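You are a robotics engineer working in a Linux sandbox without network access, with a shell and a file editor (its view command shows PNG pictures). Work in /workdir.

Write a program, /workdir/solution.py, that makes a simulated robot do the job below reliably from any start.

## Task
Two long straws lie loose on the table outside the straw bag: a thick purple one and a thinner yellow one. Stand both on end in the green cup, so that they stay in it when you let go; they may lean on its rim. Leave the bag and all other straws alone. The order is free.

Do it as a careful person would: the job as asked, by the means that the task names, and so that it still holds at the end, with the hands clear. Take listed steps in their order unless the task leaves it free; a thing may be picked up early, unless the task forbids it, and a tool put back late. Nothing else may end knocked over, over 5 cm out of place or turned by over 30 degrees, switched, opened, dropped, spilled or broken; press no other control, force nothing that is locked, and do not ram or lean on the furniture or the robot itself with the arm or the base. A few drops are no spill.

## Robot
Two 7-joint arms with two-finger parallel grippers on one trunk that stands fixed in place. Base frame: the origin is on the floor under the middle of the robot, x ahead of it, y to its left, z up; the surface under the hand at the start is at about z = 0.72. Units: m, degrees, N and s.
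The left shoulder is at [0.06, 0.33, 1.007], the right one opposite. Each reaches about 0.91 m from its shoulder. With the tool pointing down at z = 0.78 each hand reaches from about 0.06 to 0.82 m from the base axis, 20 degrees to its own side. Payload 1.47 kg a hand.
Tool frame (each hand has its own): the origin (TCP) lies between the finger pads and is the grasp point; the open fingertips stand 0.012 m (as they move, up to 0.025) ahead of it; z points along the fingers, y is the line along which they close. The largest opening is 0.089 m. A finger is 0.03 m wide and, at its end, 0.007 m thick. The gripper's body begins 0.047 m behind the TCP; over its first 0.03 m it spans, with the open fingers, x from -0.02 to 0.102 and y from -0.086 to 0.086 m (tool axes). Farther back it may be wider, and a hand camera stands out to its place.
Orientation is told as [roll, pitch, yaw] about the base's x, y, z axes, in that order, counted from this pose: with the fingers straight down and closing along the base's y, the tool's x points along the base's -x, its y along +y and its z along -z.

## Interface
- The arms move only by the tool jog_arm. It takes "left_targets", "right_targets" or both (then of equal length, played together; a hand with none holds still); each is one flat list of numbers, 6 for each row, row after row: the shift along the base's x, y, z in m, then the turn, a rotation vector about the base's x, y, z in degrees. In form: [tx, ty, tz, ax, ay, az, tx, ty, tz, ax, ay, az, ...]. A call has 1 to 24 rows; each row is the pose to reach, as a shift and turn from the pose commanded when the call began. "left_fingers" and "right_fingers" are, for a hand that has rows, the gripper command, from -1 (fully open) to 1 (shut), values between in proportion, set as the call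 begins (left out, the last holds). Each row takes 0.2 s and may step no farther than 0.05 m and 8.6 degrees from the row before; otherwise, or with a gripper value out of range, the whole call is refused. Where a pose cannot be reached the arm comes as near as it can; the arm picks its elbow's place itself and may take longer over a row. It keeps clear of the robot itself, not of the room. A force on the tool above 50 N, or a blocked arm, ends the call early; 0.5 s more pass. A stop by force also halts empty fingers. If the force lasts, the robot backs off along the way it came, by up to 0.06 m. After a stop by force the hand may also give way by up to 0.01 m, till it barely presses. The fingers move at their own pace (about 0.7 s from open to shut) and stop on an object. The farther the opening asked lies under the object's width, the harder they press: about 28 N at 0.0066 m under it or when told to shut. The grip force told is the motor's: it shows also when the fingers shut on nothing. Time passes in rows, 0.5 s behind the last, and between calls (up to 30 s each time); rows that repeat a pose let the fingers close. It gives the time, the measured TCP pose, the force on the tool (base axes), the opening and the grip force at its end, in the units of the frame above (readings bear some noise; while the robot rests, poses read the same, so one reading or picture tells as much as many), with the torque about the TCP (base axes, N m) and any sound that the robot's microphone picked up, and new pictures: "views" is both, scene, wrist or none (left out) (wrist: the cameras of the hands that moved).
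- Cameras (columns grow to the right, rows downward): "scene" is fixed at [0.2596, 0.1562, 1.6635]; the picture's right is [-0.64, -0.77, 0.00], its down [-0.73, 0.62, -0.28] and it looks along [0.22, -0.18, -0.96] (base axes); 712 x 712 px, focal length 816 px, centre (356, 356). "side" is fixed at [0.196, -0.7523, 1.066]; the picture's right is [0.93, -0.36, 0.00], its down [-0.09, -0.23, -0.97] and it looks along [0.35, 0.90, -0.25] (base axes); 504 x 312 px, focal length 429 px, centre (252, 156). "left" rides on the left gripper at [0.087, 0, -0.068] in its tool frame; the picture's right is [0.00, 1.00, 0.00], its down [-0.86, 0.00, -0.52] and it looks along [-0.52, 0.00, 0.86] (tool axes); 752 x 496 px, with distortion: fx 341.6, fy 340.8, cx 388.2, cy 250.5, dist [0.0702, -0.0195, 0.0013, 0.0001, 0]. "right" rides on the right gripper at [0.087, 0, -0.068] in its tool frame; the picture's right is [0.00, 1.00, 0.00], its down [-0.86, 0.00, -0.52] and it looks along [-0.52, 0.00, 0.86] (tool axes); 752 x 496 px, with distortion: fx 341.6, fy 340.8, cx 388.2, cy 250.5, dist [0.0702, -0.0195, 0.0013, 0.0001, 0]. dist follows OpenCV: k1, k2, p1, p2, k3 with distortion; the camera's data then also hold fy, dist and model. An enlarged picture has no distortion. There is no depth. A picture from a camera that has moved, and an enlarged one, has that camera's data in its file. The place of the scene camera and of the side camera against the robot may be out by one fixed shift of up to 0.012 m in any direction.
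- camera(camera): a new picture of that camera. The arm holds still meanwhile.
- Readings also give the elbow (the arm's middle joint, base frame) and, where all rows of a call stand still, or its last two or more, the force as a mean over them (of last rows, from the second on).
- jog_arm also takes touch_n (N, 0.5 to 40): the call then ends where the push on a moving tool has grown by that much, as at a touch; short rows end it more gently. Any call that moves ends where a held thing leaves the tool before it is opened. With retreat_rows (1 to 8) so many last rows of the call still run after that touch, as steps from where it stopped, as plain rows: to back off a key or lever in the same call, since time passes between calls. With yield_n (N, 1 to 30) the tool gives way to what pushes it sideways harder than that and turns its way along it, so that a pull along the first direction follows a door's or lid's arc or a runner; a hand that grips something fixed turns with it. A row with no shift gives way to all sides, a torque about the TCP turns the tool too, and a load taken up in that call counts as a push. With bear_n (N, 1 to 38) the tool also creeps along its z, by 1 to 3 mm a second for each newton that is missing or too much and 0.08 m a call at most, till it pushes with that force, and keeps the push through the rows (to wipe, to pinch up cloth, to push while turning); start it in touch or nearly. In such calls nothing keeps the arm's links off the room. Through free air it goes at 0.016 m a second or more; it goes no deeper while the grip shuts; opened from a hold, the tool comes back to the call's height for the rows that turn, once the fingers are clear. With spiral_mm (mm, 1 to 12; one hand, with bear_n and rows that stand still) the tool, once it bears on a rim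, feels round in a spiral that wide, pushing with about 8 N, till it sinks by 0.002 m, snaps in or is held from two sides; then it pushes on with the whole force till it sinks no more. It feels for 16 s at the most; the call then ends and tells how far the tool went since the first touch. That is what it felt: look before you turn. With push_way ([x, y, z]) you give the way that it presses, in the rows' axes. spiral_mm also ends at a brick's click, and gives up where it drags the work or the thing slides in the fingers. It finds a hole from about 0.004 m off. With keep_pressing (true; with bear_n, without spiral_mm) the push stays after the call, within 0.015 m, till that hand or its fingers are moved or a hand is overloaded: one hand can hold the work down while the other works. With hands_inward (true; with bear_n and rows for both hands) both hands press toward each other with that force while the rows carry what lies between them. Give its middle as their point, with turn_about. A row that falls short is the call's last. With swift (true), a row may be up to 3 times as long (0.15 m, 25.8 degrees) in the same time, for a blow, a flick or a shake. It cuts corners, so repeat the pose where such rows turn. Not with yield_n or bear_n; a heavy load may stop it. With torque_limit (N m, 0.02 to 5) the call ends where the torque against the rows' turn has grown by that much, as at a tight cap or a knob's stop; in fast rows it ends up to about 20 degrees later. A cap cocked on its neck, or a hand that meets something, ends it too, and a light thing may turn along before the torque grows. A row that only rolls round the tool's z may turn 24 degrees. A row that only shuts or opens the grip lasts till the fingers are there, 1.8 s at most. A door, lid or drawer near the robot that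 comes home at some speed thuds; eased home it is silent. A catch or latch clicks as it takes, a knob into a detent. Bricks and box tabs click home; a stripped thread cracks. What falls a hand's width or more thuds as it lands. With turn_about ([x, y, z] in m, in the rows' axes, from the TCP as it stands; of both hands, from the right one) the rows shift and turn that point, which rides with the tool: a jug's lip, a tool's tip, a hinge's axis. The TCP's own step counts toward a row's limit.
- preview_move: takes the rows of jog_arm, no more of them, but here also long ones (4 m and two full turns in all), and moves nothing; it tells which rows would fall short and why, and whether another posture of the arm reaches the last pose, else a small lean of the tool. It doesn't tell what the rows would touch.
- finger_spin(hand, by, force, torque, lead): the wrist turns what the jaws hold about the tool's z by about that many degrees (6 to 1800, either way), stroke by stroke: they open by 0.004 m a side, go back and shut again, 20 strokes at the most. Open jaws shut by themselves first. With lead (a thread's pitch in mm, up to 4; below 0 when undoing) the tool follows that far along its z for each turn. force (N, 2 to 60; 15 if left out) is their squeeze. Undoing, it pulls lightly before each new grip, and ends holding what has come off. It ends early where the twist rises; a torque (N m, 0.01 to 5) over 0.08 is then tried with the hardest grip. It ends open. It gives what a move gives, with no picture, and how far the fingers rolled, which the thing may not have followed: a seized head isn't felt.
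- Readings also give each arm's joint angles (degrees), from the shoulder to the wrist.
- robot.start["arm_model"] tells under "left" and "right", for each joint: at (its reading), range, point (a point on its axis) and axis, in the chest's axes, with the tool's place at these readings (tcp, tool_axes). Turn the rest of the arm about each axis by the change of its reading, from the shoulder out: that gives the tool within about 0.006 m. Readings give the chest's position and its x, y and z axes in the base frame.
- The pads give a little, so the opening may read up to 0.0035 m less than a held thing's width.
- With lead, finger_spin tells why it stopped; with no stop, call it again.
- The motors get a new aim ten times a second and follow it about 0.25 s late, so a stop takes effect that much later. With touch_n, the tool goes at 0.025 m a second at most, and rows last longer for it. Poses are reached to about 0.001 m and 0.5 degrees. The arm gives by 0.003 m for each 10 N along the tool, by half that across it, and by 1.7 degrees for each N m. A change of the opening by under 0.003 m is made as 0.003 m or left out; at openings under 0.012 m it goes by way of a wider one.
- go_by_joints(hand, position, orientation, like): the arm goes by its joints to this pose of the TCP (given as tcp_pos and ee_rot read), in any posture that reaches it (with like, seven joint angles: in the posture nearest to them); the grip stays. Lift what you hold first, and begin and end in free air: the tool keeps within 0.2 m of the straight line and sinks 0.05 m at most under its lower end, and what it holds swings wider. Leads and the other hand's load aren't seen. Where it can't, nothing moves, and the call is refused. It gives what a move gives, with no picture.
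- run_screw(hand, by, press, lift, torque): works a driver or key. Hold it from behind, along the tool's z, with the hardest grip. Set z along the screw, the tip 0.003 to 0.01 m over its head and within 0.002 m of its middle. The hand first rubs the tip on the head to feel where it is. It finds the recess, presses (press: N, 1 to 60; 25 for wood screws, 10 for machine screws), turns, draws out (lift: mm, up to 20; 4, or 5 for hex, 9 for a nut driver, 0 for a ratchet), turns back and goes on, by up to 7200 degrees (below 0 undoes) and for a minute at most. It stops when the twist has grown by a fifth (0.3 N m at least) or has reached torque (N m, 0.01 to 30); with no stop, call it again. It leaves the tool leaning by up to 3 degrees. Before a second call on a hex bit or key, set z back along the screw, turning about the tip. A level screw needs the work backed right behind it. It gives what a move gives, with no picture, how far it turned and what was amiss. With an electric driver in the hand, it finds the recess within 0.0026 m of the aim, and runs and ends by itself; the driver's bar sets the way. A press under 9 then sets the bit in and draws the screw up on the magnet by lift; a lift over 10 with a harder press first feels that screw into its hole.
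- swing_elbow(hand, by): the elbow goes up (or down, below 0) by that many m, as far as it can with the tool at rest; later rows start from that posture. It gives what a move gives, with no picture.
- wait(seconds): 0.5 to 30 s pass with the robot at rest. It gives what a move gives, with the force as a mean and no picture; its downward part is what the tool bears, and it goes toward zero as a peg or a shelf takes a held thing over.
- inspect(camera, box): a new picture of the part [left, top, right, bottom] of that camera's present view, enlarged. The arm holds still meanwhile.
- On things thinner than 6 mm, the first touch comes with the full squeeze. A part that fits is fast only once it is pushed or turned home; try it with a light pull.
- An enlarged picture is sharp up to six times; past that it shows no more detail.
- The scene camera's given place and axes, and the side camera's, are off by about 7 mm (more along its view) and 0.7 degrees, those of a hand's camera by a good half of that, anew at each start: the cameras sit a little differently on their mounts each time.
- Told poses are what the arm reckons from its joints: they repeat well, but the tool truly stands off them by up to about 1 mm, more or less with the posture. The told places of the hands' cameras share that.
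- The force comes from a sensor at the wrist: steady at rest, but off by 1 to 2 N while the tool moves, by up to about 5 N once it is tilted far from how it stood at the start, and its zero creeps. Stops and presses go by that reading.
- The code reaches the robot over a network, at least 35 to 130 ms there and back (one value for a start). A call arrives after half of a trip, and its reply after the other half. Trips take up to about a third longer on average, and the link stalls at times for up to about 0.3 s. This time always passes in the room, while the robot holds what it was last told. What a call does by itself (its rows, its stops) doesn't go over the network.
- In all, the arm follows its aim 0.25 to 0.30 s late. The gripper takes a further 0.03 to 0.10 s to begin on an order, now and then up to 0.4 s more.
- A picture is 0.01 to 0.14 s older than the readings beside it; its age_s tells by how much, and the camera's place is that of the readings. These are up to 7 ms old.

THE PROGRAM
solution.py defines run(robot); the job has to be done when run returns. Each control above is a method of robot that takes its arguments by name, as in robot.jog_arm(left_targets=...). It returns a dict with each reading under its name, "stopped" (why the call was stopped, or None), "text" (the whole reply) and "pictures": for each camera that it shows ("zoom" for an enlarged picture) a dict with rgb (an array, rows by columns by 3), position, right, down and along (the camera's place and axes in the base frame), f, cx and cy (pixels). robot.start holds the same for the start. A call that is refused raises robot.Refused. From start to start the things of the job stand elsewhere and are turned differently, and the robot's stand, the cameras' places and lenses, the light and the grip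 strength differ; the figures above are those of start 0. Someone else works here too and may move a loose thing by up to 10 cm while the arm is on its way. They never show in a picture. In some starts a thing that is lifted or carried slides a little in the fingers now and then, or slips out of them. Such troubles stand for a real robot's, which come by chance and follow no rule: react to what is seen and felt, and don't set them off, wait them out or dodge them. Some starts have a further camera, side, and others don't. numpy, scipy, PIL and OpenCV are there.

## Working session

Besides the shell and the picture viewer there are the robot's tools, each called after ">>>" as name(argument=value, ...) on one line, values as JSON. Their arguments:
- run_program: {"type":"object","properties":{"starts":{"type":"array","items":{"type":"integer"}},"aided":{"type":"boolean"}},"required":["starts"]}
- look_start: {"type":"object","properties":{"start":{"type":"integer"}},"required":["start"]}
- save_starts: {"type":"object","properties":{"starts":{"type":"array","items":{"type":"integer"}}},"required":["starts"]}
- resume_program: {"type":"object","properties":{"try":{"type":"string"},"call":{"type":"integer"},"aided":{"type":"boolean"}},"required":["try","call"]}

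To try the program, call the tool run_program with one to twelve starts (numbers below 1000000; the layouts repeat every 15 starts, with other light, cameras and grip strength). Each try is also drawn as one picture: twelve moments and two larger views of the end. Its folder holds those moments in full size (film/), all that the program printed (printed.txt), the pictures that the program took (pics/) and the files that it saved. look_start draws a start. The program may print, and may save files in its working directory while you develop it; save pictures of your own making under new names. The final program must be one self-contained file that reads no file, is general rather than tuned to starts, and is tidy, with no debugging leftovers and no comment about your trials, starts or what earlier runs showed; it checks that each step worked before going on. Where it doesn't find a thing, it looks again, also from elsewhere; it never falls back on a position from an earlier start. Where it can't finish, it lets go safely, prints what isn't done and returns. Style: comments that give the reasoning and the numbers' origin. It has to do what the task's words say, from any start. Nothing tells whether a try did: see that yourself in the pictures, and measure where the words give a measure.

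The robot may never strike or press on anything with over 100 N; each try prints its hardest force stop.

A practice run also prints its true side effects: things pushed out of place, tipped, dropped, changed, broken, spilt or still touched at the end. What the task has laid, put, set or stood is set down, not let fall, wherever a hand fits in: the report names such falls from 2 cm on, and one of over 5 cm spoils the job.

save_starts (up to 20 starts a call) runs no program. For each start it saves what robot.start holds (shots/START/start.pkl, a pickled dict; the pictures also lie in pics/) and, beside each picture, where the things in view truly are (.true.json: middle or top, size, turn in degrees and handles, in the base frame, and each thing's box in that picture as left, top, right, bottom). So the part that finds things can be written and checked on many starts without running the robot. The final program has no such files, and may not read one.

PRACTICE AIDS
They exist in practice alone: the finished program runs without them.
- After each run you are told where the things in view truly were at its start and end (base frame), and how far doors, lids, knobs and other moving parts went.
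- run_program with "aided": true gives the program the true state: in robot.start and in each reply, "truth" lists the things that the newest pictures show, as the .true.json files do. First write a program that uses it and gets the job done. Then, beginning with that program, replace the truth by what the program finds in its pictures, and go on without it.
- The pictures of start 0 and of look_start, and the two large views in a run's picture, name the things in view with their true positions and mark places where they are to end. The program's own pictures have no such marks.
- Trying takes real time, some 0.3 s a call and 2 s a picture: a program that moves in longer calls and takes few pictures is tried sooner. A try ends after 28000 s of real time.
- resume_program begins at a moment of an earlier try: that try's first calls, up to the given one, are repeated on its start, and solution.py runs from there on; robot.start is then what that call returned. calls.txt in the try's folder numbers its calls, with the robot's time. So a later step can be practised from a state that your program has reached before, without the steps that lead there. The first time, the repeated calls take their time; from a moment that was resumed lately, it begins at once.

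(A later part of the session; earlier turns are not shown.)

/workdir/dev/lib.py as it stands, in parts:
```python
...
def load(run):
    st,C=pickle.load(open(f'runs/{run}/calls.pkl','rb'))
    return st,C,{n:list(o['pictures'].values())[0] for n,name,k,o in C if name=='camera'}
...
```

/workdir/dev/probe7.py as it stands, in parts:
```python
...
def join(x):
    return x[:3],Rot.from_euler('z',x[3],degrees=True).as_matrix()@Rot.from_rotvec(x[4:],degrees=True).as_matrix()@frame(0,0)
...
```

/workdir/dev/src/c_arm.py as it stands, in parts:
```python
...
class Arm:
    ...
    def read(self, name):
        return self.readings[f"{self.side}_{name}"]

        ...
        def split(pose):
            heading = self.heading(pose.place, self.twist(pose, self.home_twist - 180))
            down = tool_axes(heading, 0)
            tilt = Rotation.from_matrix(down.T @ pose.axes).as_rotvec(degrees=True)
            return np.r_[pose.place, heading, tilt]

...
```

```bash
cd /workdir; cp solution.py dev/sol_fault_build.py; cat > solution.py <<'E'
import numpy as np
def run(robot):
    def op(w):
        o=robot.jog_arm(right_targets=[0.0]*6,right_fingers=1-2*w/89.0); return o
    def f(o):
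        F=[o['right_finger_force']]
        for _ in range(3): F.append(robot.wait(seconds=0.5)['right_finger_force'])
        return np.mean(F)
    out=[]
    def go(w,force=False):
        o=op(w); out.append(f"{w}>{o['right_opening']*1e3:.1f}"+(f"[{f(o):.1f}]" if force else ''))
    go(12.6,1); go(16); go(12.5,1); go(18.3); go(12.4,1); go(20.6); go(12.1,1)
    out.append('\nshort moves at wide openings:')
    for a,b in ((20,23.2),(20,22),(20,21.6),(20,24),(30,27),(30,28),(20,17),(20,18),(20,23.6),(25,28.3)):
        go(a); go(b); go(12.1,1); out.append('|')
    print(' '.join(out))
E
sed -n 15,22p runs/014_start500016/calls.txt | cut -c1-200; cat runs/014_start500011/printed.txt | head; grep -o '"name": "wide straw"[^}]*' shots/{0,1,2,3,121,122}/pics/*scene*.true.json | cut -c1-260
```

```text
15 24.8 s camera
16 25.7 s jog_arm
17 28.8 s jog_arm
18 29.6 s jog_arm
19 30.6 s jog_arm
20 31.7 s wait
21 32.8 s wait
22 33.6 s jog_arm
FAULT 5 purple
Setback: the purple straw has slipped out
Done: both straws stand in the cup.
shots/0/pics/000_scene.true.json:"name": "wide straw", "centre": [0.594, -0.171, 0.726], "size": [0.24, 0.012, 0.012], "yaw": 34.0, "tilt": 0, "foot_top_z": [0.721, 0.732], "box": [297, 197, 482, 253]
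shots/1/pics/000_scene.true.json:"name": "wide straw", "centre": [0.569, -0.01, 0.726], "size": [0.24, 0.012, 0.012], "yaw": 63.0, "tilt": 0, "foot_top_z": [0.721, 0.732], "box": [258, 341, 275, 507]
shots/2/pics/000_scene.true.json:"name": "wide straw", "centre": [0.6, -0.103, 0.726], "size": [0.24, 0.012, 0.012], "yaw": 52.0, "tilt": 0, "foot_top_z": [0.721, 0.732], "box": [437, 323, 468, 463]
shots/3/pics/000_scene.true.json:"name": "wide straw", "centre": [0.67, -0.001, 0.726], "size": [0.24, 0.012, 0.012], "yaw": -24.0, "tilt": 0, "foot_top_z": [0.721, 0.732], "box": [227, 370, 345, 492]
shots/121/pics/000_scene.true.json:"name": "wide straw", "centre": [0.569, -0.01, 0.726], "size": [0.24, 0.012, 0.012], "yaw": 63.0, "tilt": 0, "foot_top_z": [0.721, 0.732], "box": [264, 277, 413, 294]
shots/122/pics/000_scene.true.json:"name": "wide straw", "centre": [0.6, -0.103, 0.726], "size": [0.24, 0.012, 0.012], "yaw": 52.0, "tilt": 0, "foot_top_z": [0.721, 0.732], "box": [222, 413, 343, 548]
```

>>> resume_program(try="014_start500016", call=18, aided=true)

```text
start 500016: the program ran to its end; ended at 115 s after 79 calls; force stops 0; side effects: none; picture: runs/015_start500016/film.png
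truly, at the start (base frame, m): smoothie straw middle [0.488, 0.082, 0.724], turned 61.0 degrees; green cup top [0.783, -0.245, 0.724], turned -151.0 degrees; wide straw middle [0.547, -0.277, 0.726], turned 143.0 degrees; straw bag middle [0.754, 0.182, 0.731]; short bendy straw middle [0.62, -0.52, 0.723], turned 0.0 degrees; far loop of the green cup middle [0.771, -0.291, 0.793], turned to 0.0 degrees (shut 0.0, open 160.0); short bendy straw middle [0.62, -0.542, 0.723], turned 3.0 degrees; short bendy straw middle [0.62, -0.564, 0.723], turned 6.0 degrees; near loop of the green cup middle [0.795, -0.199, 0.793], turned to 0.0 degrees (shut 0.0, open 160.0); green straw cup middle [0.787, -0.251, 0.772], turned -151.0 degrees
truly, at the end (base frame, m): smoothie straw middle [0.488, 0.082, 0.724], turned 61.0 degrees; green cup top [0.783, -0.245, 0.724], turned -151.0 degrees; wide straw middle [0.548, -0.276, 0.726], turned 143.0 degrees; far loop of the green cup middle [0.771, -0.291, 0.793], turned to 0.0 degrees (shut 0.0, open 160.0); green straw cup middle [0.787, -0.251, 0.772], turned -151.0 degrees; short bendy straw middle [0.62, -0.52, 0.723], turned 0.0 degrees; near loop of the green cup middle [0.795, -0.199, 0.793], turned to 0.0 degrees (shut 0.0, open 160.0); short bendy straw middle [0.62, -0.542, 0.723], turned 3.0 degrees
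truly, parts that move: far loop of the green cup turns from 0 (shut) to 160 (open) degrees: 0 at the start, 0 to 0 on the way, 0 at the end; near loop of the green cup turns from 0 (shut) to 160 (open) degrees: 0 at the start, 0 to 0 on the way, 0 at the end
12.6>12.7[0.1] 16>16.0 12.5>13.7[0.1] 18.3>18.9 12.4>12.7[0.1] 20.6>20.0 12.1>12.0[0.1] 
short moves at wide openings: 20>20.0 23.2>22.7 12.1>12.0[0.1] | 20>20.0 22>22.7 12.1>12.0[0.1] | 20>20.0 21.6>20.0 12.1>12.0[0.1] | 20>20.0 24>24.1 12.1>12.0[0.1] | 30>30.0 27>26.8 12.1>12.0[0.1] | 30>30.0 28>26.8 12.1>12.0[0.1] | 20>20.0 17>16.8 12.1>11.6[0.0] | 20>19.6 18>19.6 12.1>11.6[0.1] | 20>19.6 23.6>23.7 12.1>11.6[0.1] | 25>24.4 28.3>28.3 12.1>11.6[0.1] |
```

```bash
cd /workdir; python3 - <<'E'
import re,glob
for d in sorted(glob.glob('runs/01[234]_*')):
    L=open(d+'/log.txt').read().split('\n'); out=[]
    for i,l in enumerate(L):
        if re.match(r'\d+ fing \w+ (12.6|8.6)',l):
            z=[re.search(r'\[(.*?)\]',L[j])[1].split(',') for j in (i-2,i-1)]
            out.append(f"{l.split()[3]}{l.split()[2][0]} {z[0][2]}/{z[1][2]}")
    print(d[9:],' '.join(out))
E
sed -n 1,45p runs/014_start500016/log.txt | cut -c1-220
```

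```text
start1000 12.6:r 0.747/0.7481 8.6:r 0.7468/0.7479
start1001 8.6:r 0.7469/0.7477
start1002 12.6:r 0.7472/0.7482 8.6:r 0.7473/0.7482 8.6:r 0.7471/0.7483
start1003 12.6:r 0.7471/0.7483 8.6:l 0.7469/0.7478
start1004 12.6:r 0.7465/0.7474 8.6:l 0.7464/0.7475
start1005 12.6:r 0.7467/0.7478 8.6:l 0.7467/0.7476
start1006 12.6:l 0.7465/0.7465 8.6:r 0.7478/0.749
start1007 12.6:r 0.7463/0.7473 8.6:l 0.7467/0.7476
start1008 12.6:l 0.7465/0.7473 8.6:l 0.7463/0.7473
start1009 12.6:l 0.7467/0.7476 8.6:r 0.7467/0.748
start2000 12.6:r 0.7469/0.7479 8.6:r 0.7467/0.7476
start2001 12.6:r 0.7467/0.748 8.6:r 0.7467/0.7478
start2002 12.6:r 0.7485/0.7497 8.6:l 0.747/0.7479
start2003 12.6:r 0.7472/0.7482 8.6:r 0.7473/0.748
start2004 12.6:r 0.747/0.7478 8.6:r 0.747/0.7478
start2006 12.6:r 0.746/0.7471 8.6:r 0.7461/0.7474
start2007 12.6:r 0.7447/0.7457 8.6:l 0.7466/0.7477
start2011 12.6:l 0.7468/0.7477 8.6:r 0.7465/0.7473
start500010 12.6:r 0.7466/0.7475 8.6:l 0.7467/0.7476 8.6:r 0.7467/0.7477
start500011 12.6:l 0.7468/0.7477 8.6:r 0.7469/0.7479
start500012 12.6:r 0.7469/0.748 12.6:l 0.7465/0.7475 8.6:l 0.7468/0.7478
start500013 12.6:l 0.747/0.7478 12.6:l 0.7467/0.7478 8.6:l 0.7469/0.7478
start500014 12.6:l 0.7462/0.7472 8.6:r 0.7464/0.7474 8.6:r 0.7463/0.7475
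start500015 12.6:r 0.7468/0.7479 8.6:r 0.7467/0.7479
start500016 12.6:r 0.7468/0.7477 12.6:r 0.7467/0.7476 12.6:r 0.7466/0.7477 12.6:r 0.7467/0.748 12.6:r 0.7469/0.7479 12.6:r 0.7466/0.7476 12.6:r 0.7467/0.7478 12.6:r 0.7467/0.7478
start500017 12.6:r 0.7474/0.7485 12.6:r 0.7474/0.7486 8.6:l 0.7463/0.7473
1 jog left t1.4 [0.5063,0.081,1.0979] o88.8/0.1 q[14,7,17,87,-2,86,-149] 
2 jog right t2.7 [0.4207,-0.3143,1.1006] o88.8/0.1 q[67,-37,-45,116,-25,92,-152] 
3 go_ left t7.9 [0.4505,0.4401,1.1002] o88.8/0.2 q[-28,-12,0,110,22,88,76] 
4 go_ right t13.1 [0.4503,-0.4405,1.1001] o88.8/0.1 q[-26,-12,-2,110,22,87,76] 
5 camera scene TRUE smoo[0.488, 0.082, 0.724] gree[0.783, -0.245, 0.724] wide[0.547, -0.277, 0.726]
6 camera left TRUE smoo[0.488, 0.082, 0.724] gree[0.783, -0.245, 0.724] wide[0.547, -0.277, 0.726]
7 camera right TRUE smoo[0.488, 0.082, 0.724] gree[0.783, -0.245, 0.724] wide[0.547, -0.277, 0.726]
  >find_cup(scene#5) = [0.788,-0.247,0.72]
  >find_cup(left#6) = [0.792,-0.247,0.72]
  >find_cup(right#7) = [0.786,-0.247,0.72]
  >locate_cup() = [0.788,-0.246,0.72]
  >find_standing(purple) = None
  >find_lying(scene#5 purple) = ([0.557,-0.276,0.726] [-0.798,0.602,0.] 0.238)
  >find_lying(left#6 purple) = ([0.549,-0.272,0.726] [-0.805,0.593,0.] 0.244)
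  >find_lying(right#7 purple) = ([0.549,-0.281,0.726] [-0.802,0.597,0.] 0.240)
  >locate_lying(purple) = ([0.653,-0.348,0.726] [-0.798,0.602,0.])
  >find_standing(yellow) = None
  >find_lying(scene#5 yellow) = ([0.5,0.081,0.724] [-0.495,-0.869,0.] 0.258)
  >find_lying(left#6 yellow) = ([0.488,0.084,0.724] [-0.483,-0.876,0.] 0.260)
  >find_lying(right#7 yellow) = ([0.491,0.073,0.724] [-0.492,-0.871,0.] 0.250)
  >locate_lying(yellow) = ([0.564,0.194,0.724] [-0.495,-0.869,0.])
  >choose_grasp(purple) = (right P[0.599,-0.308,0.748]z[-0.166,0.125,-0.978] 0.168)
8 go_ right t15.7 [0.5993,-0.3074,1.0998] o88.8/0.0 q[-4,25,5,61,6,104,38] 
9 preview_move every row is in reach
10 fing right 40.0: 40.0  f 0.0
11 jog right t18.8 [0.599,-0.3074,0.8786] o40.0/0.1 q[-4,26,4,96,6,68,34] 
12 camera right TRUE smoo[0.488, 0.082, 0.724] gree[0.783, -0.245, 0.724] wide[0.547, -0.277, 0.726]
  >find_lying(right#12 purple) = ([0.548,-0.277,0.726] [-0.801,0.598,0.] 0.246)
13 jog right t19.8 [0.5899,-0.3087,0.8761] o40.0/0.0 q[-4,24,4,99,6,67,34] 
14 jog right t24.7 [0.5906,-0.3081,0.7685] o40.0/0.0 q[-4,34,4,103,6,53,32] 
15 camera right TRUE smoo[0.488, 0.082, 0.724] gree[0.783, -0.245, 0.724] wide[0.547, -0.277, 0.726]
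  >find_lying(right#15 purple) = ([0.546,-0.275,0.726] [-0.801,0.599,0.] 0.254)
16 jog right t25.7 [0.5905,-0.3082,0.7671] o40.0/0.0 q[-4,34,4,103,6,53,32] 
17 jog right t28.8 [0.5905,-0.3084,0.7468] o40.0/0.0 q[-3,36,4,103,6,50,32] stopped in row 13 (right hand): the force on the tool changed by as much as was asked; the
18 jog right t29.6 [0.5905,-0.3084,0.7477] o40.0/0.0 q[-3,36,4,103,6,50,32] 
19 fing right 12.6: 12.7  f 0.1 0.1 0.1
22 fing right 16.0: 16.0  f 0.0
23 fing right 12.5: 13.7  f 0.1 0.0 0.1
26 fing right 18.3: 18.5  f 0.1
27 fing right 12.4: 12.3  f 0.1 0.0 0.0
30 fing right 20.6: 20.4  f 0.1
31 fing right 12.3: 12.3  f 0.1 0.1 0.1
34 fing right 22.9: 22.4  f 0.0
35 fing right 12.2: 12.3  f 0.0 0.0 0.1
38 fing right 18.2: 18.5  f 0.0
```

```bash
cd /workdir; cat > solution.py <<'E'
import numpy as np
def run(robot):
    def op(w):
        o=robot.jog_arm(right_targets=[0.0]*6,right_fingers=1-2*w/89.0); return o
    def f(o):
        F=[o['right_finger_force']]
        for _ in range(3): F.append(robot.wait(seconds=0.5)['right_finger_force'])
        return np.mean(F)
    out=[]
    def go(w,force=False):
        o=op(w); out.append(f"{w}>{o['right_opening']*1e3:.1f}"+(f"[{f(o):.1f}]" if force else ''))
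    def true():
        o=robot.camera(camera='right'); T=o['truth']; T=T.get('things',T) if isinstance(T,dict) else T
        return [t['centre'] for t in T if t['name']=='wide straw']
    go(12.6,1); go(16); go(12.5,1); go(18.3); go(12.4,1); go(20.6); go(12.1,1)
    out.append(str(true()))
    robot.jog_arm(right_targets=[0,0,0.005,0,0,0]); out.append(str(true())); robot.jog_arm(right_targets=[0,0,-0.005,0,0,0])
    for w in (12.0,11.9,11.8,11.7,11.6,11.5,11.4,11.3):
        go(20); go(w,1)
    out.append(str(true()))
    robot.jog_arm(right_targets=[0,0,0.005,0,0,0]); out.append(str(true())); robot.jog_arm(right_targets=[0,0,-0.005,0,0,0])
    go(30)
    print(' '.join(out))
E
```

```text
(no output)
```

>>> resume_program(try="014_start500016", call=18, aided=true)

```text
start 500016: the program ran to its end; ended at 98 s after 68 calls; force stops 0; side effects: none; picture: runs/016_start500016/film.png
truly, at the start (base frame, m): smoothie straw middle [0.488, 0.082, 0.724], turned 61.0 degrees; green cup top [0.783, -0.245, 0.724], turned -151.0 degrees; wide straw middle [0.547, -0.277, 0.726], turned 143.0 degrees; straw bag middle [0.754, 0.182, 0.731]; short bendy straw middle [0.62, -0.52, 0.723], turned 0.0 degrees; far loop of the green cup middle [0.771, -0.291, 0.793], turned to 0.0 degrees (shut 0.0, open 160.0); short bendy straw middle [0.62, -0.542, 0.723], turned 3.0 degrees; short bendy straw middle [0.62, -0.564, 0.723], turned 6.0 degrees; near loop of the green cup middle [0.795, -0.199, 0.793], turned to 0.0 degrees (shut 0.0, open 160.0); green straw cup middle [0.787, -0.251, 0.772], turned -151.0 degrees
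truly, at the end (base frame, m): smoothie straw middle [0.488, 0.082, 0.724], turned 61.0 degrees; green cup top [0.783, -0.245, 0.724], turned -151.0 degrees; wide straw middle [0.548, -0.276, 0.726], turned 143.0 degrees; far loop of the green cup middle [0.771, -0.291, 0.793], turned to 0.0 degrees (shut 0.0, open 160.0); green straw cup middle [0.787, -0.251, 0.772], turned -151.0 degrees; short bendy straw middle [0.62, -0.52, 0.723], turned 0.0 degrees; near loop of the green cup middle [0.795, -0.199, 0.793], turned to 0.0 degrees (shut 0.0, open 160.0); short bendy straw middle [0.62, -0.542, 0.723], turned 3.0 degrees; short bendy straw middle [0.62, -0.564, 0.723], turned 6.0 degrees; tumbler middle [0.77, -0.58, 0.766], turned -90.0 degrees; tumbler middle [0.88, -0.57, 0.766], turned -90.0 degrees
truly, parts that move: far loop of the green cup turns from 0 (shut) to 160 (open) degrees: 0 at the start, 0 to 0 on the way, 0 at the end; near loop of the green cup turns from 0 (shut) to 160 (open) degrees: 0 at the start, 0 to 0 on the way, 0 at the end
12.6>12.7[0.1] 16>16.0 12.5>13.7[0.1] 18.3>18.9 12.4>12.7[0.1] 20.6>20.0 12.1>12.0[0.1] [[0.548, -0.276, 0.726]] [[0.548, -0.276, 0.726]] 20>20.0 12.0>12.0[0.1] 20>20.0 11.9>12.0[0.1] 20>20.0 11.8>12.0[0.0] 20>20.0 11.7>12.0[0.1] 20>20.0 11.6>12.0[0.1] 20>20.0 11.5>11.2[0.6] 20>20.0 11.4>11.2[0.2] 20>20.4 11.3>11.2[0.2] [[0.548, -0.276, 0.726]] [[0.548, -0.276, 0.728]] 30>30.4
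```

```bash
cd /workdir; ls runs/016_start500016/pics | head -20; python3 - <<'E'
import cv2,glob,numpy as np
f=sorted(glob.glob('runs/016_start500016/pics/*right*.png'))
print(f)
ims=[cv2.imread(x) for x in f[-4:]]
ims=[cv2.resize(i[200:496,260:520],None,fx=1.5,fy=1.5) for i in (ims[0],ims[2],ims[3])]
cv2.imwrite('dev/o.png',np.hstack(ims))
E
```

```text
048_right.json
048_right.png
050_right.json
050_right.png
100_right.json
100_right.png
102_right.json
102_right.png
['runs/016_start500016/pics/048_right.png', 'runs/016_start500016/pics/050_right.png', 'runs/016_start500016/pics/100_right.png', 'runs/016_start500016/pics/102_right.png']
```

View /workdir/dev/o.png

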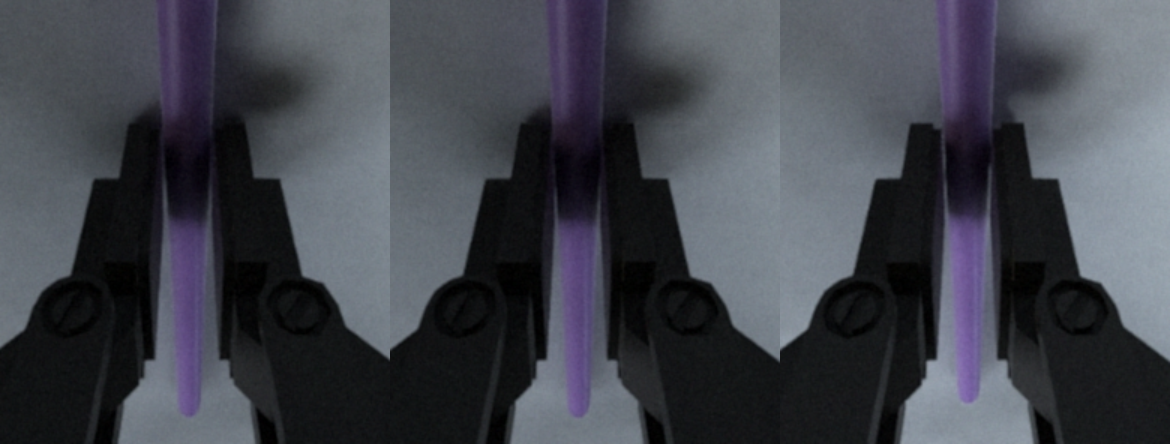

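```bash
cd /workdir; cat > solution.py <<'E'
import numpy as np
def run(robot):
    def op(w):
        o=robot.jog_arm(right_targets=[0.0]*6,right_fingers=1-2*w/89.0); return o
    def f(o):
        F=[o['right_finger_force']]
        for _ in range(5): F.append(robot.wait(seconds=0.5)['right_finger_force'])
        return np.mean(F)
    out=[]; last=[0]
    def go(w,force=False):
        o=op(w); 
        if force: last[0]=f(o)
        out.append(f"{w}>{o['right_opening']*1e3:.1f}"+(f"[{last[0]:.1f}]" if force else ''))
    for w in np.round(np.arange(12.6,9.9,-0.1),1):
        go(20); go(w,1)
        if last[0]>8: break
    go(30)
    print(' '.join(out))
E
grep -n "fing right 12.6" runs/013_start2001/log.txt; grep -n "fing right 8.6" runs/013_start2001/log.txt; sed -n 28,36p runs/013_start2001/log.txt | cut -c1-150
```

```text
36:19 fing right 12.6: 12.5  f 0.7 0.5 0.3
113:77 fing right 8.6: 8.8  f 0.6 0.6 0.2
  >find_lying(right#12 purple) = ([0.542,-0.276,0.726] [-0.808,0.589,-0.] 0.242)
13 jog right t15.7 [0.5839,-0.3078,0.8762] o40.5/0.0 q[-3,23,3,101,7,66,33] 
14 jog right t20.6 [0.5849,-0.3074,0.7683] o40.5/0.1 q[-2,33,3,104,7,53,31] 
15 camera right
  >find_lying(right#15 purple) = ([0.54,-0.276,0.726] [-0.809,0.588,0.] 0.262)
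16 jog right t21.5 [0.5847,-0.3085,0.7669] o40.5/0.1 q[-2,33,3,105,7,52,31] 
17 jog right t24.5 [0.5846,-0.3078,0.7467] o40.5/0.1 q[-2,35,3,105,7,50,31] stopped in row 12 (right hand): the force on the tool changed by as much a
18 jog right t25.3 [0.5846,-0.308,0.748] o40.5/0.0 q[-2,35,3,105,7,50,31] 
19 fing right 12.6: 12.5  f 0.7 0.5 0.3
```

>>> resume_program(try="014_start500016", call=18, aided=true)

```text
start 500016: the program ran to its end; ended at 233 s after 190 calls; force stops 0; side effects: straw broken; picture: runs/017_start500016/film.png
truly, at the start (base frame, m): smoothie straw middle [0.488, 0.082, 0.724], turned 61.0 degrees; green cup top [0.783, -0.245, 0.724], turned -151.0 degrees; wide straw middle [0.547, -0.277, 0.726], turned 143.0 degrees; straw bag middle [0.754, 0.182, 0.731]; short bendy straw middle [0.62, -0.52, 0.723], turned 0.0 degrees; far loop of the green cup middle [0.771, -0.291, 0.793], turned to 0.0 degrees (shut 0.0, open 160.0); short bendy straw middle [0.62, -0.542, 0.723], turned 3.0 degrees; short bendy straw middle [0.62, -0.564, 0.723], turned 6.0 degrees; near loop of the green cup middle [0.795, -0.199, 0.793], turned to 0.0 degrees (shut 0.0, open 160.0); green straw cup middle [0.787, -0.251, 0.772], turned -151.0 degrees
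truly, at the end (base frame, m): smoothie straw middle [0.488, 0.082, 0.724], turned 61.0 degrees; green cup top [0.783, -0.245, 0.724], turned -151.0 degrees; wide straw middle [0.548, -0.276, 0.725], turned 143.0 degrees; far loop of the green cup middle [0.771, -0.291, 0.793], turned to 0.0 degrees (shut 0.0, open 160.0); green straw cup middle [0.787, -0.251, 0.772], turned -151.0 degrees; short bendy straw middle [0.62, -0.52, 0.723], turned 0.0 degrees; near loop of the green cup middle [0.795, -0.199, 0.793], turned to 0.0 degrees (shut 0.0, open 160.0); short bendy straw middle [0.62, -0.542, 0.723], turned 3.0 degrees; short bendy straw middle [0.62, -0.564, 0.723], turned 6.0 degrees; tumbler middle [0.77, -0.58, 0.766], turned -90.0 degrees; tumbler middle [0.88, -0.57, 0.766], turned -90.0 degrees
truly, parts that move: far loop of the green cup turns from 0 (shut) to 160 (open) degrees: 0 at the start, 0 to 0 on the way, 0 at the end; near loop of the green cup turns from 0 (shut) to 160 (open) degrees: 0 at the start, 0 to 0 on the way, 0 at the end
20>20.0 12.6>12.7[0.1] 20>19.6 12.5>12.7[0.1] 20>19.6 12.4>12.7[0.1] 20>19.6 12.3>12.0[0.5] 20>20.0 12.2>12.0[0.5] 20>20.0 12.1>12.3[0.6] 20>20.4 12.0>12.3[0.4] 20>19.6 11.9>11.6[0.8] 20>19.6 11.8>12.0[0.4] 20>20.0 11.7>12.0[0.4] 20>20.0 11.6>11.6[1.0] 20>19.6 11.5>10.0[3.8] 20>19.6 11.4>10.0[3.5] 20>20.0 11.3>11.2[1.1] 20>20.4 11.2>10.0[3.1] 20>20.0 11.1>11.2[1.3] 20>20.4 11.0>11.2[0.1] 20>20.4 10.9>10.4[0.1] 20>20.4 10.8>10.4[0.1] 20>20.4 10.7>10.4[0.1] 20>20.4 10.6>10.4[0.0] 20>20.4 10.5>10.4[0.0] 20>20.4 10.4>10.4[0.1] 20>20.4 10.3>10.4[0.1] 20>20.4 10.2>10.4[0.1] 20>20.4 10.1>10.4[0.1] 20>20.4 10.0>10.4[0.1] 30>30.4
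```

```bash
cd /workdir; cat > dev/t7.py <<'E'
import pickle,glob,numpy as np,sys
rows=[]
for d in sorted(glob.glob('runs/01[234]_*')):
    st,C=pickle.load(open(d+'/calls.pkl','rb')); last=st; R=[]
    for n,name,k,o in C:
        if 't' not in o: continue
        for h in('left','right'):
            if h+'_fingers' in k and h+'_opening' in last:
                a=(1-k[h+'_fingers'])*44.5
                R.append((d[9:],n,last[h+'_opening']*1e3,a,o[h+'_opening']*1e3,o['t']-last['t'],o[h+'_finger_force']))
        last=o if 'left_opening' in o else {**last,'t':o['t']}
    if R:
        base=np.median([r[5] for r in R if 13<r[3]<30] or [0.8])
        rows+=[r[:5]+(r[5]-base,)+r[6:] for r in R]
import pickle; pickle.dump(rows,open('dev/fing.pkl','wb'))
cl=[r for r in rows if r[3]<13 and r[2]>r[3]+2]
print(len(cl))
for lo,hi in((2,4.5),(4.5,7),(7,12),(12,50)):
    S=[r for r in cl if lo<=r[2]-r[3]<hi and '500016' not in r[0]]
    e=np.array([r[4]-r[3] for r in S]); t=np.array([r[5] for r in S])
    print(lo,hi,len(S),'err',np.round(np.percentile(e,[0,5,50,95,100]),1),'dt',np.round(np.percentile(t,[0,5,50,90,95,100]),1))
for r in cl:
    if (abs(r[4]-r[3])>0.75 or r[5]>0.45): print(r[0],r[1],'%.1f ask %.1f -> %.1f dt %.1f f %.1f'%r[2:])
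E
python3 dev/t7.py
```

```text
637
2 4.5 50 err [-1.7 -0.5  0.3  0.5  1. ] dt [-0.3 -0.3  0.3  0.4  0.4  0.5]
4.5 7 94 err [-0.8 -0.5  0.3  0.7  1. ] dt [-0.3 -0.1  0.   0.1  0.1  0.2]
7 12 143 err [-0.9 -0.3  0.2  0.7  1. ] dt [-0.1 -0.1  0.   0.1  0.2  0.3]
12 50 56 err [-0.7 -0.7 -0.   0.6  0.7] dt [-0.1 -0.   0.2  0.3  0.3  0.6]
start1000 100 11.5 ask 8.5 -> 9.5 dt 0.1 f 0.1
start1000 104 14.5 ask 8.4 -> 9.2 dt 0.0 f 0.1
start1002 198 18.5 ask 8.2 -> 9.2 dt 0.3 f 0.1
start1004 72 40.1 ask 8.6 -> 7.9 dt 0.6 f 0.4
start1007 119 14.8 ask 8.4 -> 7.6 dt 0.0 f 0.7
start2000 51 17.5 ask 12.1 -> 12.9 dt -0.2 f 0.2
start2000 71 22.2 ask 12.1 -> 12.9 dt 0.0 f 0.3
start2000 125 14.4 ask 8.4 -> 9.4 dt 0.2 f 0.1
start2000 133 19.1 ask 8.2 -> 9.0 dt 0.0 f 0.5
start2007 81 11.7 ask 8.5 -> 8.4 dt 0.5 f 0.5
start500011 23 16.1 ask 12.5 -> 10.8 dt -0.2 f 2.5
start500014 94 14.5 ask 8.4 -> 7.6 dt 0.0 f 1.9
start500014 109 19.6 ask 8.0 -> 7.1 dt -0.1 f 0.1
start500016 23 16.0 ask 12.5 -> 13.7 dt 0.5 f 0.1
```

```bash
cd /workdir; python3 - <<'E'
import pickle
rows=pickle.load(open('dev/fing.pkl','rb'))
for lo,hi in((12,13),(8,9)):
    print(' | '.join('%s %.1f>%.1f dt%.1f'%(r[0][5:],r[2],r[4],r[5]) for r in sorted(rows,key=lambda r:r[2]) if lo<r[3]<hi and 2<r[2]-r[3]<4.8)); print()
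E
```

```text
2001 15.5>12.7 dt0.3 | 2004 15.5>12.7 dt0.3 | 500010 15.5>12.7 dt-0.2 | 500015 15.5>12.8 dt0.3 | 1005 15.6>12.8 dt0.3 | 1008 15.6>12.9 dt0.4 | 2000 15.6>12.9 dt0.3 | 2003 15.6>12.9 dt-0.3 | 2007 15.6>12.8 dt-0.2 | 500013 15.6>12.8 dt0.3 | 500013 15.6>12.8 dt-0.2 | 500014 15.6>12.9 dt-0.3 | 500016 15.6>12.7 dt0.4 | 500016 15.6>12.3 dt0.3 | 1009 15.7>12.8 dt0.4 | 2002 15.7>12.8 dt0.4 | 2011 15.7>12.8 dt0.3 | 500012 15.7>12.9 dt-0.2 | 500012 15.7>12.9 dt-0.2 | 500017 15.9>12.8 dt-0.2 | 500017 15.9>12.5 dt0.3 | 1000 16.0>12.7 dt0.4 | 1007 16.0>12.8 dt0.4 | 2006 16.0>12.8 dt0.4 | 500016 16.0>13.7 dt0.5 | 500016 16.0>12.7 dt-0.2 | 1002 16.1>12.3 dt-0.3 | 1003 16.1>12.7 dt0.3 | 1004 16.1>12.0 dt-0.2 | 500011 16.1>10.8 dt-0.2 | 500016 16.4>12.3 dt0.4 | 500016 16.4>12.3 dt0.4 | 500016 16.4>12.3 dt-0.2 | 500016 16.4>12.3 dt-0.2

1000 11.5>9.5 dt0.1 | 1001 11.5>8.3 dt0.4 | 2002 11.5>8.8 dt0.2 | 2011 11.5>9.1 dt0.3 | 500012 11.5>8.7 dt0.4 | 500014 11.5>9.2 dt0.3 | 2001 11.6>8.0 dt0.3 | 2006 11.6>8.4 dt0.4 | 500010 11.6>8.0 dt0.3 | 2000 11.7>8.6 dt0.3 | 2007 11.7>8.4 dt0.5 | 500017 11.9>8.4 dt0.3 | 1004 12.0>8.4 dt0.4 | 500014 12.0>8.5 dt0.4 | 1006 12.1>8.4 dt0.4 | 1009 12.1>8.5 dt-0.2 | 500011 12.1>8.4 dt0.4 | 1008 12.2>8.4 dt0.4 | 1002 12.3>8.8 dt0.3 | 1005 12.4>8.8 dt0.3 | 1007 12.4>8.8 dt0.4 | 2003 12.4>8.7 dt-0.2 | 500015 12.4>8.8 dt-0.3 | 1003 12.5>8.9 dt-0.3
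```

```bash
cd /workdir; cat > solution.py <<'E'
import numpy as np
def run(robot):
    s=robot.start
    h='left' if s['left_tcp_pos'][2]<0.8 else 'right'
    o=robot.camera(camera=h); T=o['truth']; T=T.get('things',T) if isinstance(T,dict) else T
    t=min([t for t in T if t['name'] in('wide straw','smoothie straw')],key=lambda t:np.linalg.norm(np.array(t['centre'])-s[h+'_tcp_pos']))
    W=12 if t['name']=='wide straw' else 8
    def op(w): return robot.jog_arm(**{h+'_targets':[0.0]*6,h+'_fingers':1-2*w/89.0})
    k=0
    for d in (0.3,0.1,0,-0.1,-0.2,-0.3,0.1):
        out=[]
        for i in range(7):
            k+=1
            t0=op(W+8+(2.3*k)%6)['t']; o=op(W+d); dt=o['t']-t0
            F=[o[h+'_finger_force']]+[robot.wait(seconds=0.5)[h+'_finger_force'] for _ in range(2)]
            out.append(f"{o[h+'_opening']*1e3:.1f}[{np.mean(F):.1f}]"+(f"t{dt:.1f}" if dt>1.25 else ''))
        print(W+d,' '.join(out))
    op(30)
E
for r in 013_start2003 013_start2007 012_start1004; do grep -H -E "fing \w+ (12.6|8.6)" runs/$r/log.txt; done
```

```text
runs/013_start2003/log.txt:20 fing right 12.6: 12.4  f 0.9 0.5 0.8
runs/013_start2003/log.txt:83 fing right 8.6: 8.5  f 0.8 0.7 0.5
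runs/013_start2007/log.txt:19 fing right 12.6: 12.3  f 0.2 0.2 1.1
runs/013_start2007/log.txt:77 fing left 8.6: 8.8  f 0.3 0.1 0.1
runs/012_start1004/log.txt:19 fing right 12.6: 13.2  f 0.1 0.0 0.2
runs/012_start1004/log.txt:72 fing left 8.6: 7.9  f 0.4 0.4 0.6
```

>>> resume_program(try="013_start2003", call=19, aided=true)

```text
start 2003: the program ran to its end; ended at 240 s after 198 calls; force stops 0; side effects: none; picture: runs/018_start2003/film.png
truly, at the start (base frame, m): smoothie straw middle [0.389, 0.033, 0.724], turned -118.0 degrees; green cup top [0.84, -0.243, 0.724], turned 100.0 degrees; wide straw middle [0.652, -0.063, 0.726], turned -157.0 degrees; short bendy straw middle [0.67, -0.39, 0.723], turned 0.0 degrees; short bendy straw middle [0.67, -0.412, 0.723], turned 3.0 degrees; short bendy straw middle [0.67, -0.434, 0.723], turned 6.0 degrees; far loop of the green cup middle [0.801, -0.217, 0.793], turned to 0.0 degrees (shut 0.0, open 160.0); straw bag middle [0.804, 0.232, 0.731]; green straw cup middle [0.833, -0.245, 0.772], turned 100.0 degrees; tumbler middle [0.82, -0.45, 0.766], turned -90.0 degrees; near loop of the green cup middle [0.879, -0.269, 0.793], turned to 0.0 degrees (shut 0.0, open 160.0); teaspoon middle [0.8, -0.57, 0.727], turned -10.0 degrees
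truly, at the end (base frame, m): smoothie straw middle [0.389, 0.033, 0.724], turned -118.0 degrees; green cup top [0.84, -0.243, 0.724], turned 100.0 degrees; wide straw middle [0.651, -0.063, 0.726], turned -156.0 degrees; far loop of the green cup middle [0.801, -0.217, 0.793], turned to 0.0 degrees (shut 0.0, open 160.0); green straw cup middle [0.833, -0.245, 0.772], turned 100.0 degrees; short bendy straw middle [0.67, -0.39, 0.723], turned 0.0 degrees; near loop of the green cup middle [0.879, -0.269, 0.793], turned to 0.0 degrees (shut 0.0, open 160.0); short bendy straw middle [0.67, -0.412, 0.723], turned 3.0 degrees; short bendy straw middle [0.67, -0.434, 0.723], turned 6.0 degrees; straw bag middle [0.804, 0.232, 0.731]; tumbler middle [0.82, -0.45, 0.766], turned -90.0 degrees
truly, parts that move: far loop of the green cup turns from 0 (shut) to 160 (open) degrees: 0 at the start, 0 to 0 on the way, 0 at the end; near loop of the green cup turns from 0 (shut) to 160 (open) degrees: 0 at the start, 0 to 0 on the way, 0 at the end
12.3 12.4[0.6] 12.9[0.2] 12.9[0.4] 12.9[0.0] 12.9[0.1] 12.9[0.1] 12.9[0.0]
12.1 12.0[0.7] 12.0[0.5] 12.4[0.3] 12.4[0.6] 12.9[0.4] 12.0[0.6] 12.0[0.6]
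12 12.4[0.3] 12.4[0.6] 11.5[1.0] 12.0[0.6] 12.0[1.0] 12.4[0.5] 12.4[0.1]
11.9 12.0[1.0] 12.0[0.5] 12.4[0.5] 12.4[0.2] 11.5[1.0] 12.0[0.7] 12.0[0.7]
11.8 12.4[0.7] 11.5[0.6] 12.0[0.7] 12.0[0.7] 12.4[0.6] 11.5[0.8] 12.0[0.4]
11.7 12.0[0.5] 11.5[1.0] 12.0[0.8] 12.0[0.5] 12.4[0.5] 11.5[1.1] 11.5[1.1]t1.5
12.1 12.0[1.0] 12.0[0.6] 12.4[0.7] 12.4[0.5] 12.4[0.8]t1.6 12.0[1.0] 12.0[0.5]
```

>>> resume_program(try="013_start2007", call=76, aided=true)

```text
start 2007: the program ran to its end; ended at 302 s after 198 calls; force stops 0; side effects: none; picture: runs/019_start2007/film.png
truly, at the start (base frame, m): smoothie straw middle [0.447, -0.088, 0.724], turned 37.0 degrees; green cup top [0.623, 0.06, 0.724], turned 2.0 degrees; wide straw middle [0.603, -0.198, 0.726], turned 97.0 degrees; near loop of the green cup middle [0.592, 0.024, 0.793], turned to 0.0 degrees (shut 0.0, open 160.0); short bendy straw middle [0.516, -0.384, 0.723], turned 6.0 degrees; short bendy straw middle [0.516, -0.362, 0.723], turned 3.0 degrees; short bendy straw middle [0.516, -0.34, 0.723], turned 0.0 degrees; tumbler middle [0.666, -0.4, 0.766], turned -90.0 degrees; green straw cup middle [0.622, 0.067, 0.772], turned 2.0 degrees; far loop of the green cup middle [0.654, 0.095, 0.793], turned to 0.0 degrees (shut 0.0, open 160.0); teaspoon middle [0.646, -0.52, 0.727], turned -10.0 degrees; tumbler middle [0.776, -0.39, 0.766], turned -90.0 degrees; tumbler middle [0.781, -0.49, 0.766], turned -90.0 degrees; coaster middle [0.626, -0.63, 0.723], turned -90.0 degrees; straw bag middle [0.704, 0.232, 0.731]; water jug middle [0.766, -0.65, 0.825], turned -110.0 degrees
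truly, at the end (base frame, m): smoothie straw middle [0.449, -0.092, 0.724], turned 36.0 degrees; green cup top [0.623, 0.06, 0.724], turned 2.0 degrees; wide straw middle [0.654, 0.046, 0.824], turned -30.0 degrees; near loop of the green cup middle [0.592, 0.024, 0.793], turned to 0.0 degrees (shut 0.0, open 160.0); short bendy straw middle [0.516, -0.34, 0.723], turned 0.0 degrees; short bendy straw middle [0.516, -0.362, 0.723], turned 3.0 degrees; short bendy straw middle [0.516, -0.384, 0.723], turned 6.0 degrees; green straw cup middle [0.622, 0.067, 0.772], turned 2.0 degrees; far loop of the green cup middle [0.654, 0.095, 0.793], turned to 0.0 degrees (shut 0.0, open 160.0); tumbler middle [0.666, -0.4, 0.766], turned -90.0 degrees
truly, parts that move: near loop of the green cup turns from 0 (shut) to 160 (open) degrees: 0 at the start, 0 to 0 on the way, 0 at the end; far loop of the green cup turns from 0 (shut) to 160 (open) degrees: 0 at the start, 0 to 0 on the way, 0 at the end
8.3 8.8[0.1] 7.9[1.0] 7.9[0.9] 8.4[0.5] 7.7[1.7] 7.9[0.8] 8.4[0.4]
8.1 8.8[0.0] 7.9[1.2] 7.9[0.9] 8.8[0.5] 7.9[1.6] 7.9[0.8] 8.4[0.5]
8 8.8[0.0] 7.9[0.9] 8.4[0.4] 7.7[1.6] 7.9[1.1] 7.9[1.0] 8.4[0.6]
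7.9 7.7[1.8] 7.9[1.0] 7.9[0.8] 8.4[0.4] 7.7[1.9] 7.9[1.2] 7.9[1.1]
7.8 8.4[0.5] 7.7[1.7] 7.9[1.0] 8.4[0.9] 8.8[0.5] 7.9[1.5] 7.9[1.0]
7.7 8.4[0.5] 7.7[1.9] 7.7[1.4] 7.9[1.1] 8.4[0.6] 7.7[1.8] 7.7[1.7]
8.1 7.9[1.1] 7.9[1.1] 8.4[0.3] 7.7[1.7] 7.9[1.4] 7.9[0.6] 8.4[0.5]
```

>>> resume_program(try="012_start1004", call=18, aided=true)

```text
start 1004: the program ran to its end; ended at 238 s after 198 calls; force stops 0; side effects: none; picture: runs/020_start1004/film.png
truly, at the start (base frame, m): smoothie straw middle [0.373, -0.119, 0.724], turned 146.0 degrees; green cup top [0.58, 0.009, 0.724], turned -59.0 degrees; wide straw middle [0.719, -0.155, 0.726], turned -157.0 degrees; near loop of the green cup middle [0.534, 0.019, 0.793], turned to 0.0 degrees (shut 0.0, open 160.0); green straw cup middle [0.586, 0.014, 0.772], turned -59.0 degrees; far loop of the green cup middle [0.626, -0.001, 0.793], turned to 0.0 degrees (shut 0.0, open 160.0); short bendy straw middle [0.576, -0.34, 0.723], turned 0.0 degrees; short bendy straw middle [0.576, -0.362, 0.723], turned 3.0 degrees; short bendy straw middle [0.576, -0.384, 0.723], turned 6.0 degrees; tumbler middle [0.726, -0.4, 0.766], turned -90.0 degrees; straw bag middle [0.754, 0.232, 0.731]; teaspoon middle [0.706, -0.52, 0.727], turned -10.0 degrees
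truly, at the end (base frame, m): smoothie straw middle [0.373, -0.119, 0.724], turned 146.0 degrees; green cup top [0.58, 0.009, 0.724], turned -59.0 degrees; wide straw middle [0.718, -0.156, 0.726], turned -157.0 degrees; far loop of the green cup middle [0.626, -0.001, 0.793], turned to 0.0 degrees (shut 0.0, open 160.0); short bendy straw middle [0.576, -0.34, 0.723], turned 0.0 degrees; green straw cup middle [0.586, 0.014, 0.772], turned -59.0 degrees; short bendy straw middle [0.576, -0.362, 0.723], turned 3.0 degrees; tumbler middle [0.726, -0.4, 0.766], turned -90.0 degrees; short bendy straw middle [0.576, -0.384, 0.723], turned 6.0 degrees; near loop of the green cup middle [0.534, 0.019, 0.793], turned to 0.0 degrees (shut 0.0, open 160.0); tumbler middle [0.836, -0.39, 0.766], turned -90.0 degrees; tumbler middle [0.841, -0.49, 0.766], turned -90.0 degrees; teaspoon middle [0.706, -0.52, 0.727], turned -10.0 degrees; straw bag middle [0.754, 0.232, 0.731]
truly, parts that move: near loop of the green cup turns from 0 (shut) to 160 (open) degrees: 0 at the start, 0 to 0 on the way, 0 at the end; far loop of the green cup turns from 0 (shut) to 160 (open) degrees: 0 at the start, 0 to 0 on the way, 0 at the end
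12.3 12.5[0.7] 12.5[0.5] 12.7[0.2] 12.7[0.1] 12.7[0.4] 12.7[0.1] 12.7[0.1]
12.1 12.0[0.6] 12.0[0.7]t1.3 12.5[0.8] 12.5[0.4] 12.7[0.6] 12.0[0.6] 12.0[0.2]
12 12.5[0.1] 12.5[0.5] 12.7[0.7] 12.0[0.6]t1.4 12.0[0.6] 12.5[0.5] 12.5[0.6]
11.9 11.5[0.9] 12.0[0.6] 12.0[0.3] 12.5[0.5] 12.5[0.5] 11.5[0.7] 12.0[0.5]
11.8 12.0[0.4] 12.5[0.1] 11.5[0.9] 12.0[0.6] 12.0[0.7] 12.5[0.8] 12.5[0.6]
11.7 11.5[0.9] 12.0[0.6] 12.0[0.6] 11.5[0.9] 11.5[0.6] 12.0[0.4] 12.0[0.6]
12.1 12.5[0.3]t1.4 12.5[0.4] 12.7[0.5] 12.0[0.6] 12.0[0.5] 12.5[0.4] 12.5[0.6]
```

>>> resume_program(try="013_start2003", call=82, aided=true)

```text
start 2003: the program ran to its end; ended at 314 s after 198 calls; force stops 0; side effects: none; picture: runs/021_start2003/film.png
truly, at the start (base frame, m): smoothie straw middle [0.389, 0.033, 0.724], turned -118.0 degrees; green cup top [0.84, -0.243, 0.724], turned 100.0 degrees; wide straw middle [0.652, -0.063, 0.726], turned -157.0 degrees; short bendy straw middle [0.67, -0.39, 0.723], turned 0.0 degrees; short bendy straw middle [0.67, -0.412, 0.723], turned 3.0 degrees; short bendy straw middle [0.67, -0.434, 0.723], turned 6.0 degrees; far loop of the green cup middle [0.801, -0.217, 0.793], turned to 0.0 degrees (shut 0.0, open 160.0); straw bag middle [0.804, 0.232, 0.731]; green straw cup middle [0.833, -0.245, 0.772], turned 100.0 degrees; tumbler middle [0.82, -0.45, 0.766], turned -90.0 degrees; near loop of the green cup middle [0.879, -0.269, 0.793], turned to 0.0 degrees (shut 0.0, open 160.0); teaspoon middle [0.8, -0.57, 0.727], turned -10.0 degrees
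truly, at the end (base frame, m): smoothie straw middle [0.389, 0.033, 0.724], turned -118.0 degrees; green cup top [0.84, -0.243, 0.724], turned 100.0 degrees; wide straw middle [0.857, -0.273, 0.824], turned -59.0 degrees; straw bag middle [0.804, 0.232, 0.731]
truly, parts that move: far loop of the green cup turns from 0 (shut) to 160 (open) degrees: 0 at the start, 0 to 0 on the way, 0 at the end; near loop of the green cup turns from 0 (shut) to 160 (open) degrees: 0 at the start, 0 to 0 on the way, 0 at the end
8.3 8.5[0.6] 8.7[0.1] 8.0[1.2] 8.0[0.6] 8.5[0.6] 7.6[1.7] 8.0[1.3]
8.1 8.0[0.7] 8.7[0.4] 7.6[1.1] 8.0[0.8] 8.5[0.4] 8.7[0.4] 8.0[1.3]
8 8.0[0.8] 8.5[0.7] 7.6[1.7] 7.6[1.3] 8.0[0.8] 8.5[0.3] 8.7[0.1]
7.9 8.0[1.1] 8.0[0.5] 8.5[0.8] 7.6[1.5] 8.0[0.9] 8.0[0.9] 8.5[0.3]
7.8 7.6[2.0] 7.6[1.3] 8.0[1.1] 8.5[0.4] 8.7[0.5] 8.0[1.1] 8.0[0.8]
7.7 8.5[0.3] 7.6[1.7] 7.6[1.5] 8.0[1.3] 8.5[0.5] 8.7[0.3] 8.0[1.3]
8.1 8.0[1.1] 8.5[0.6] 8.7[0.1] 8.0[1.2] 8.0[1.0] 8.5[0.4] 7.6[1.6]
```

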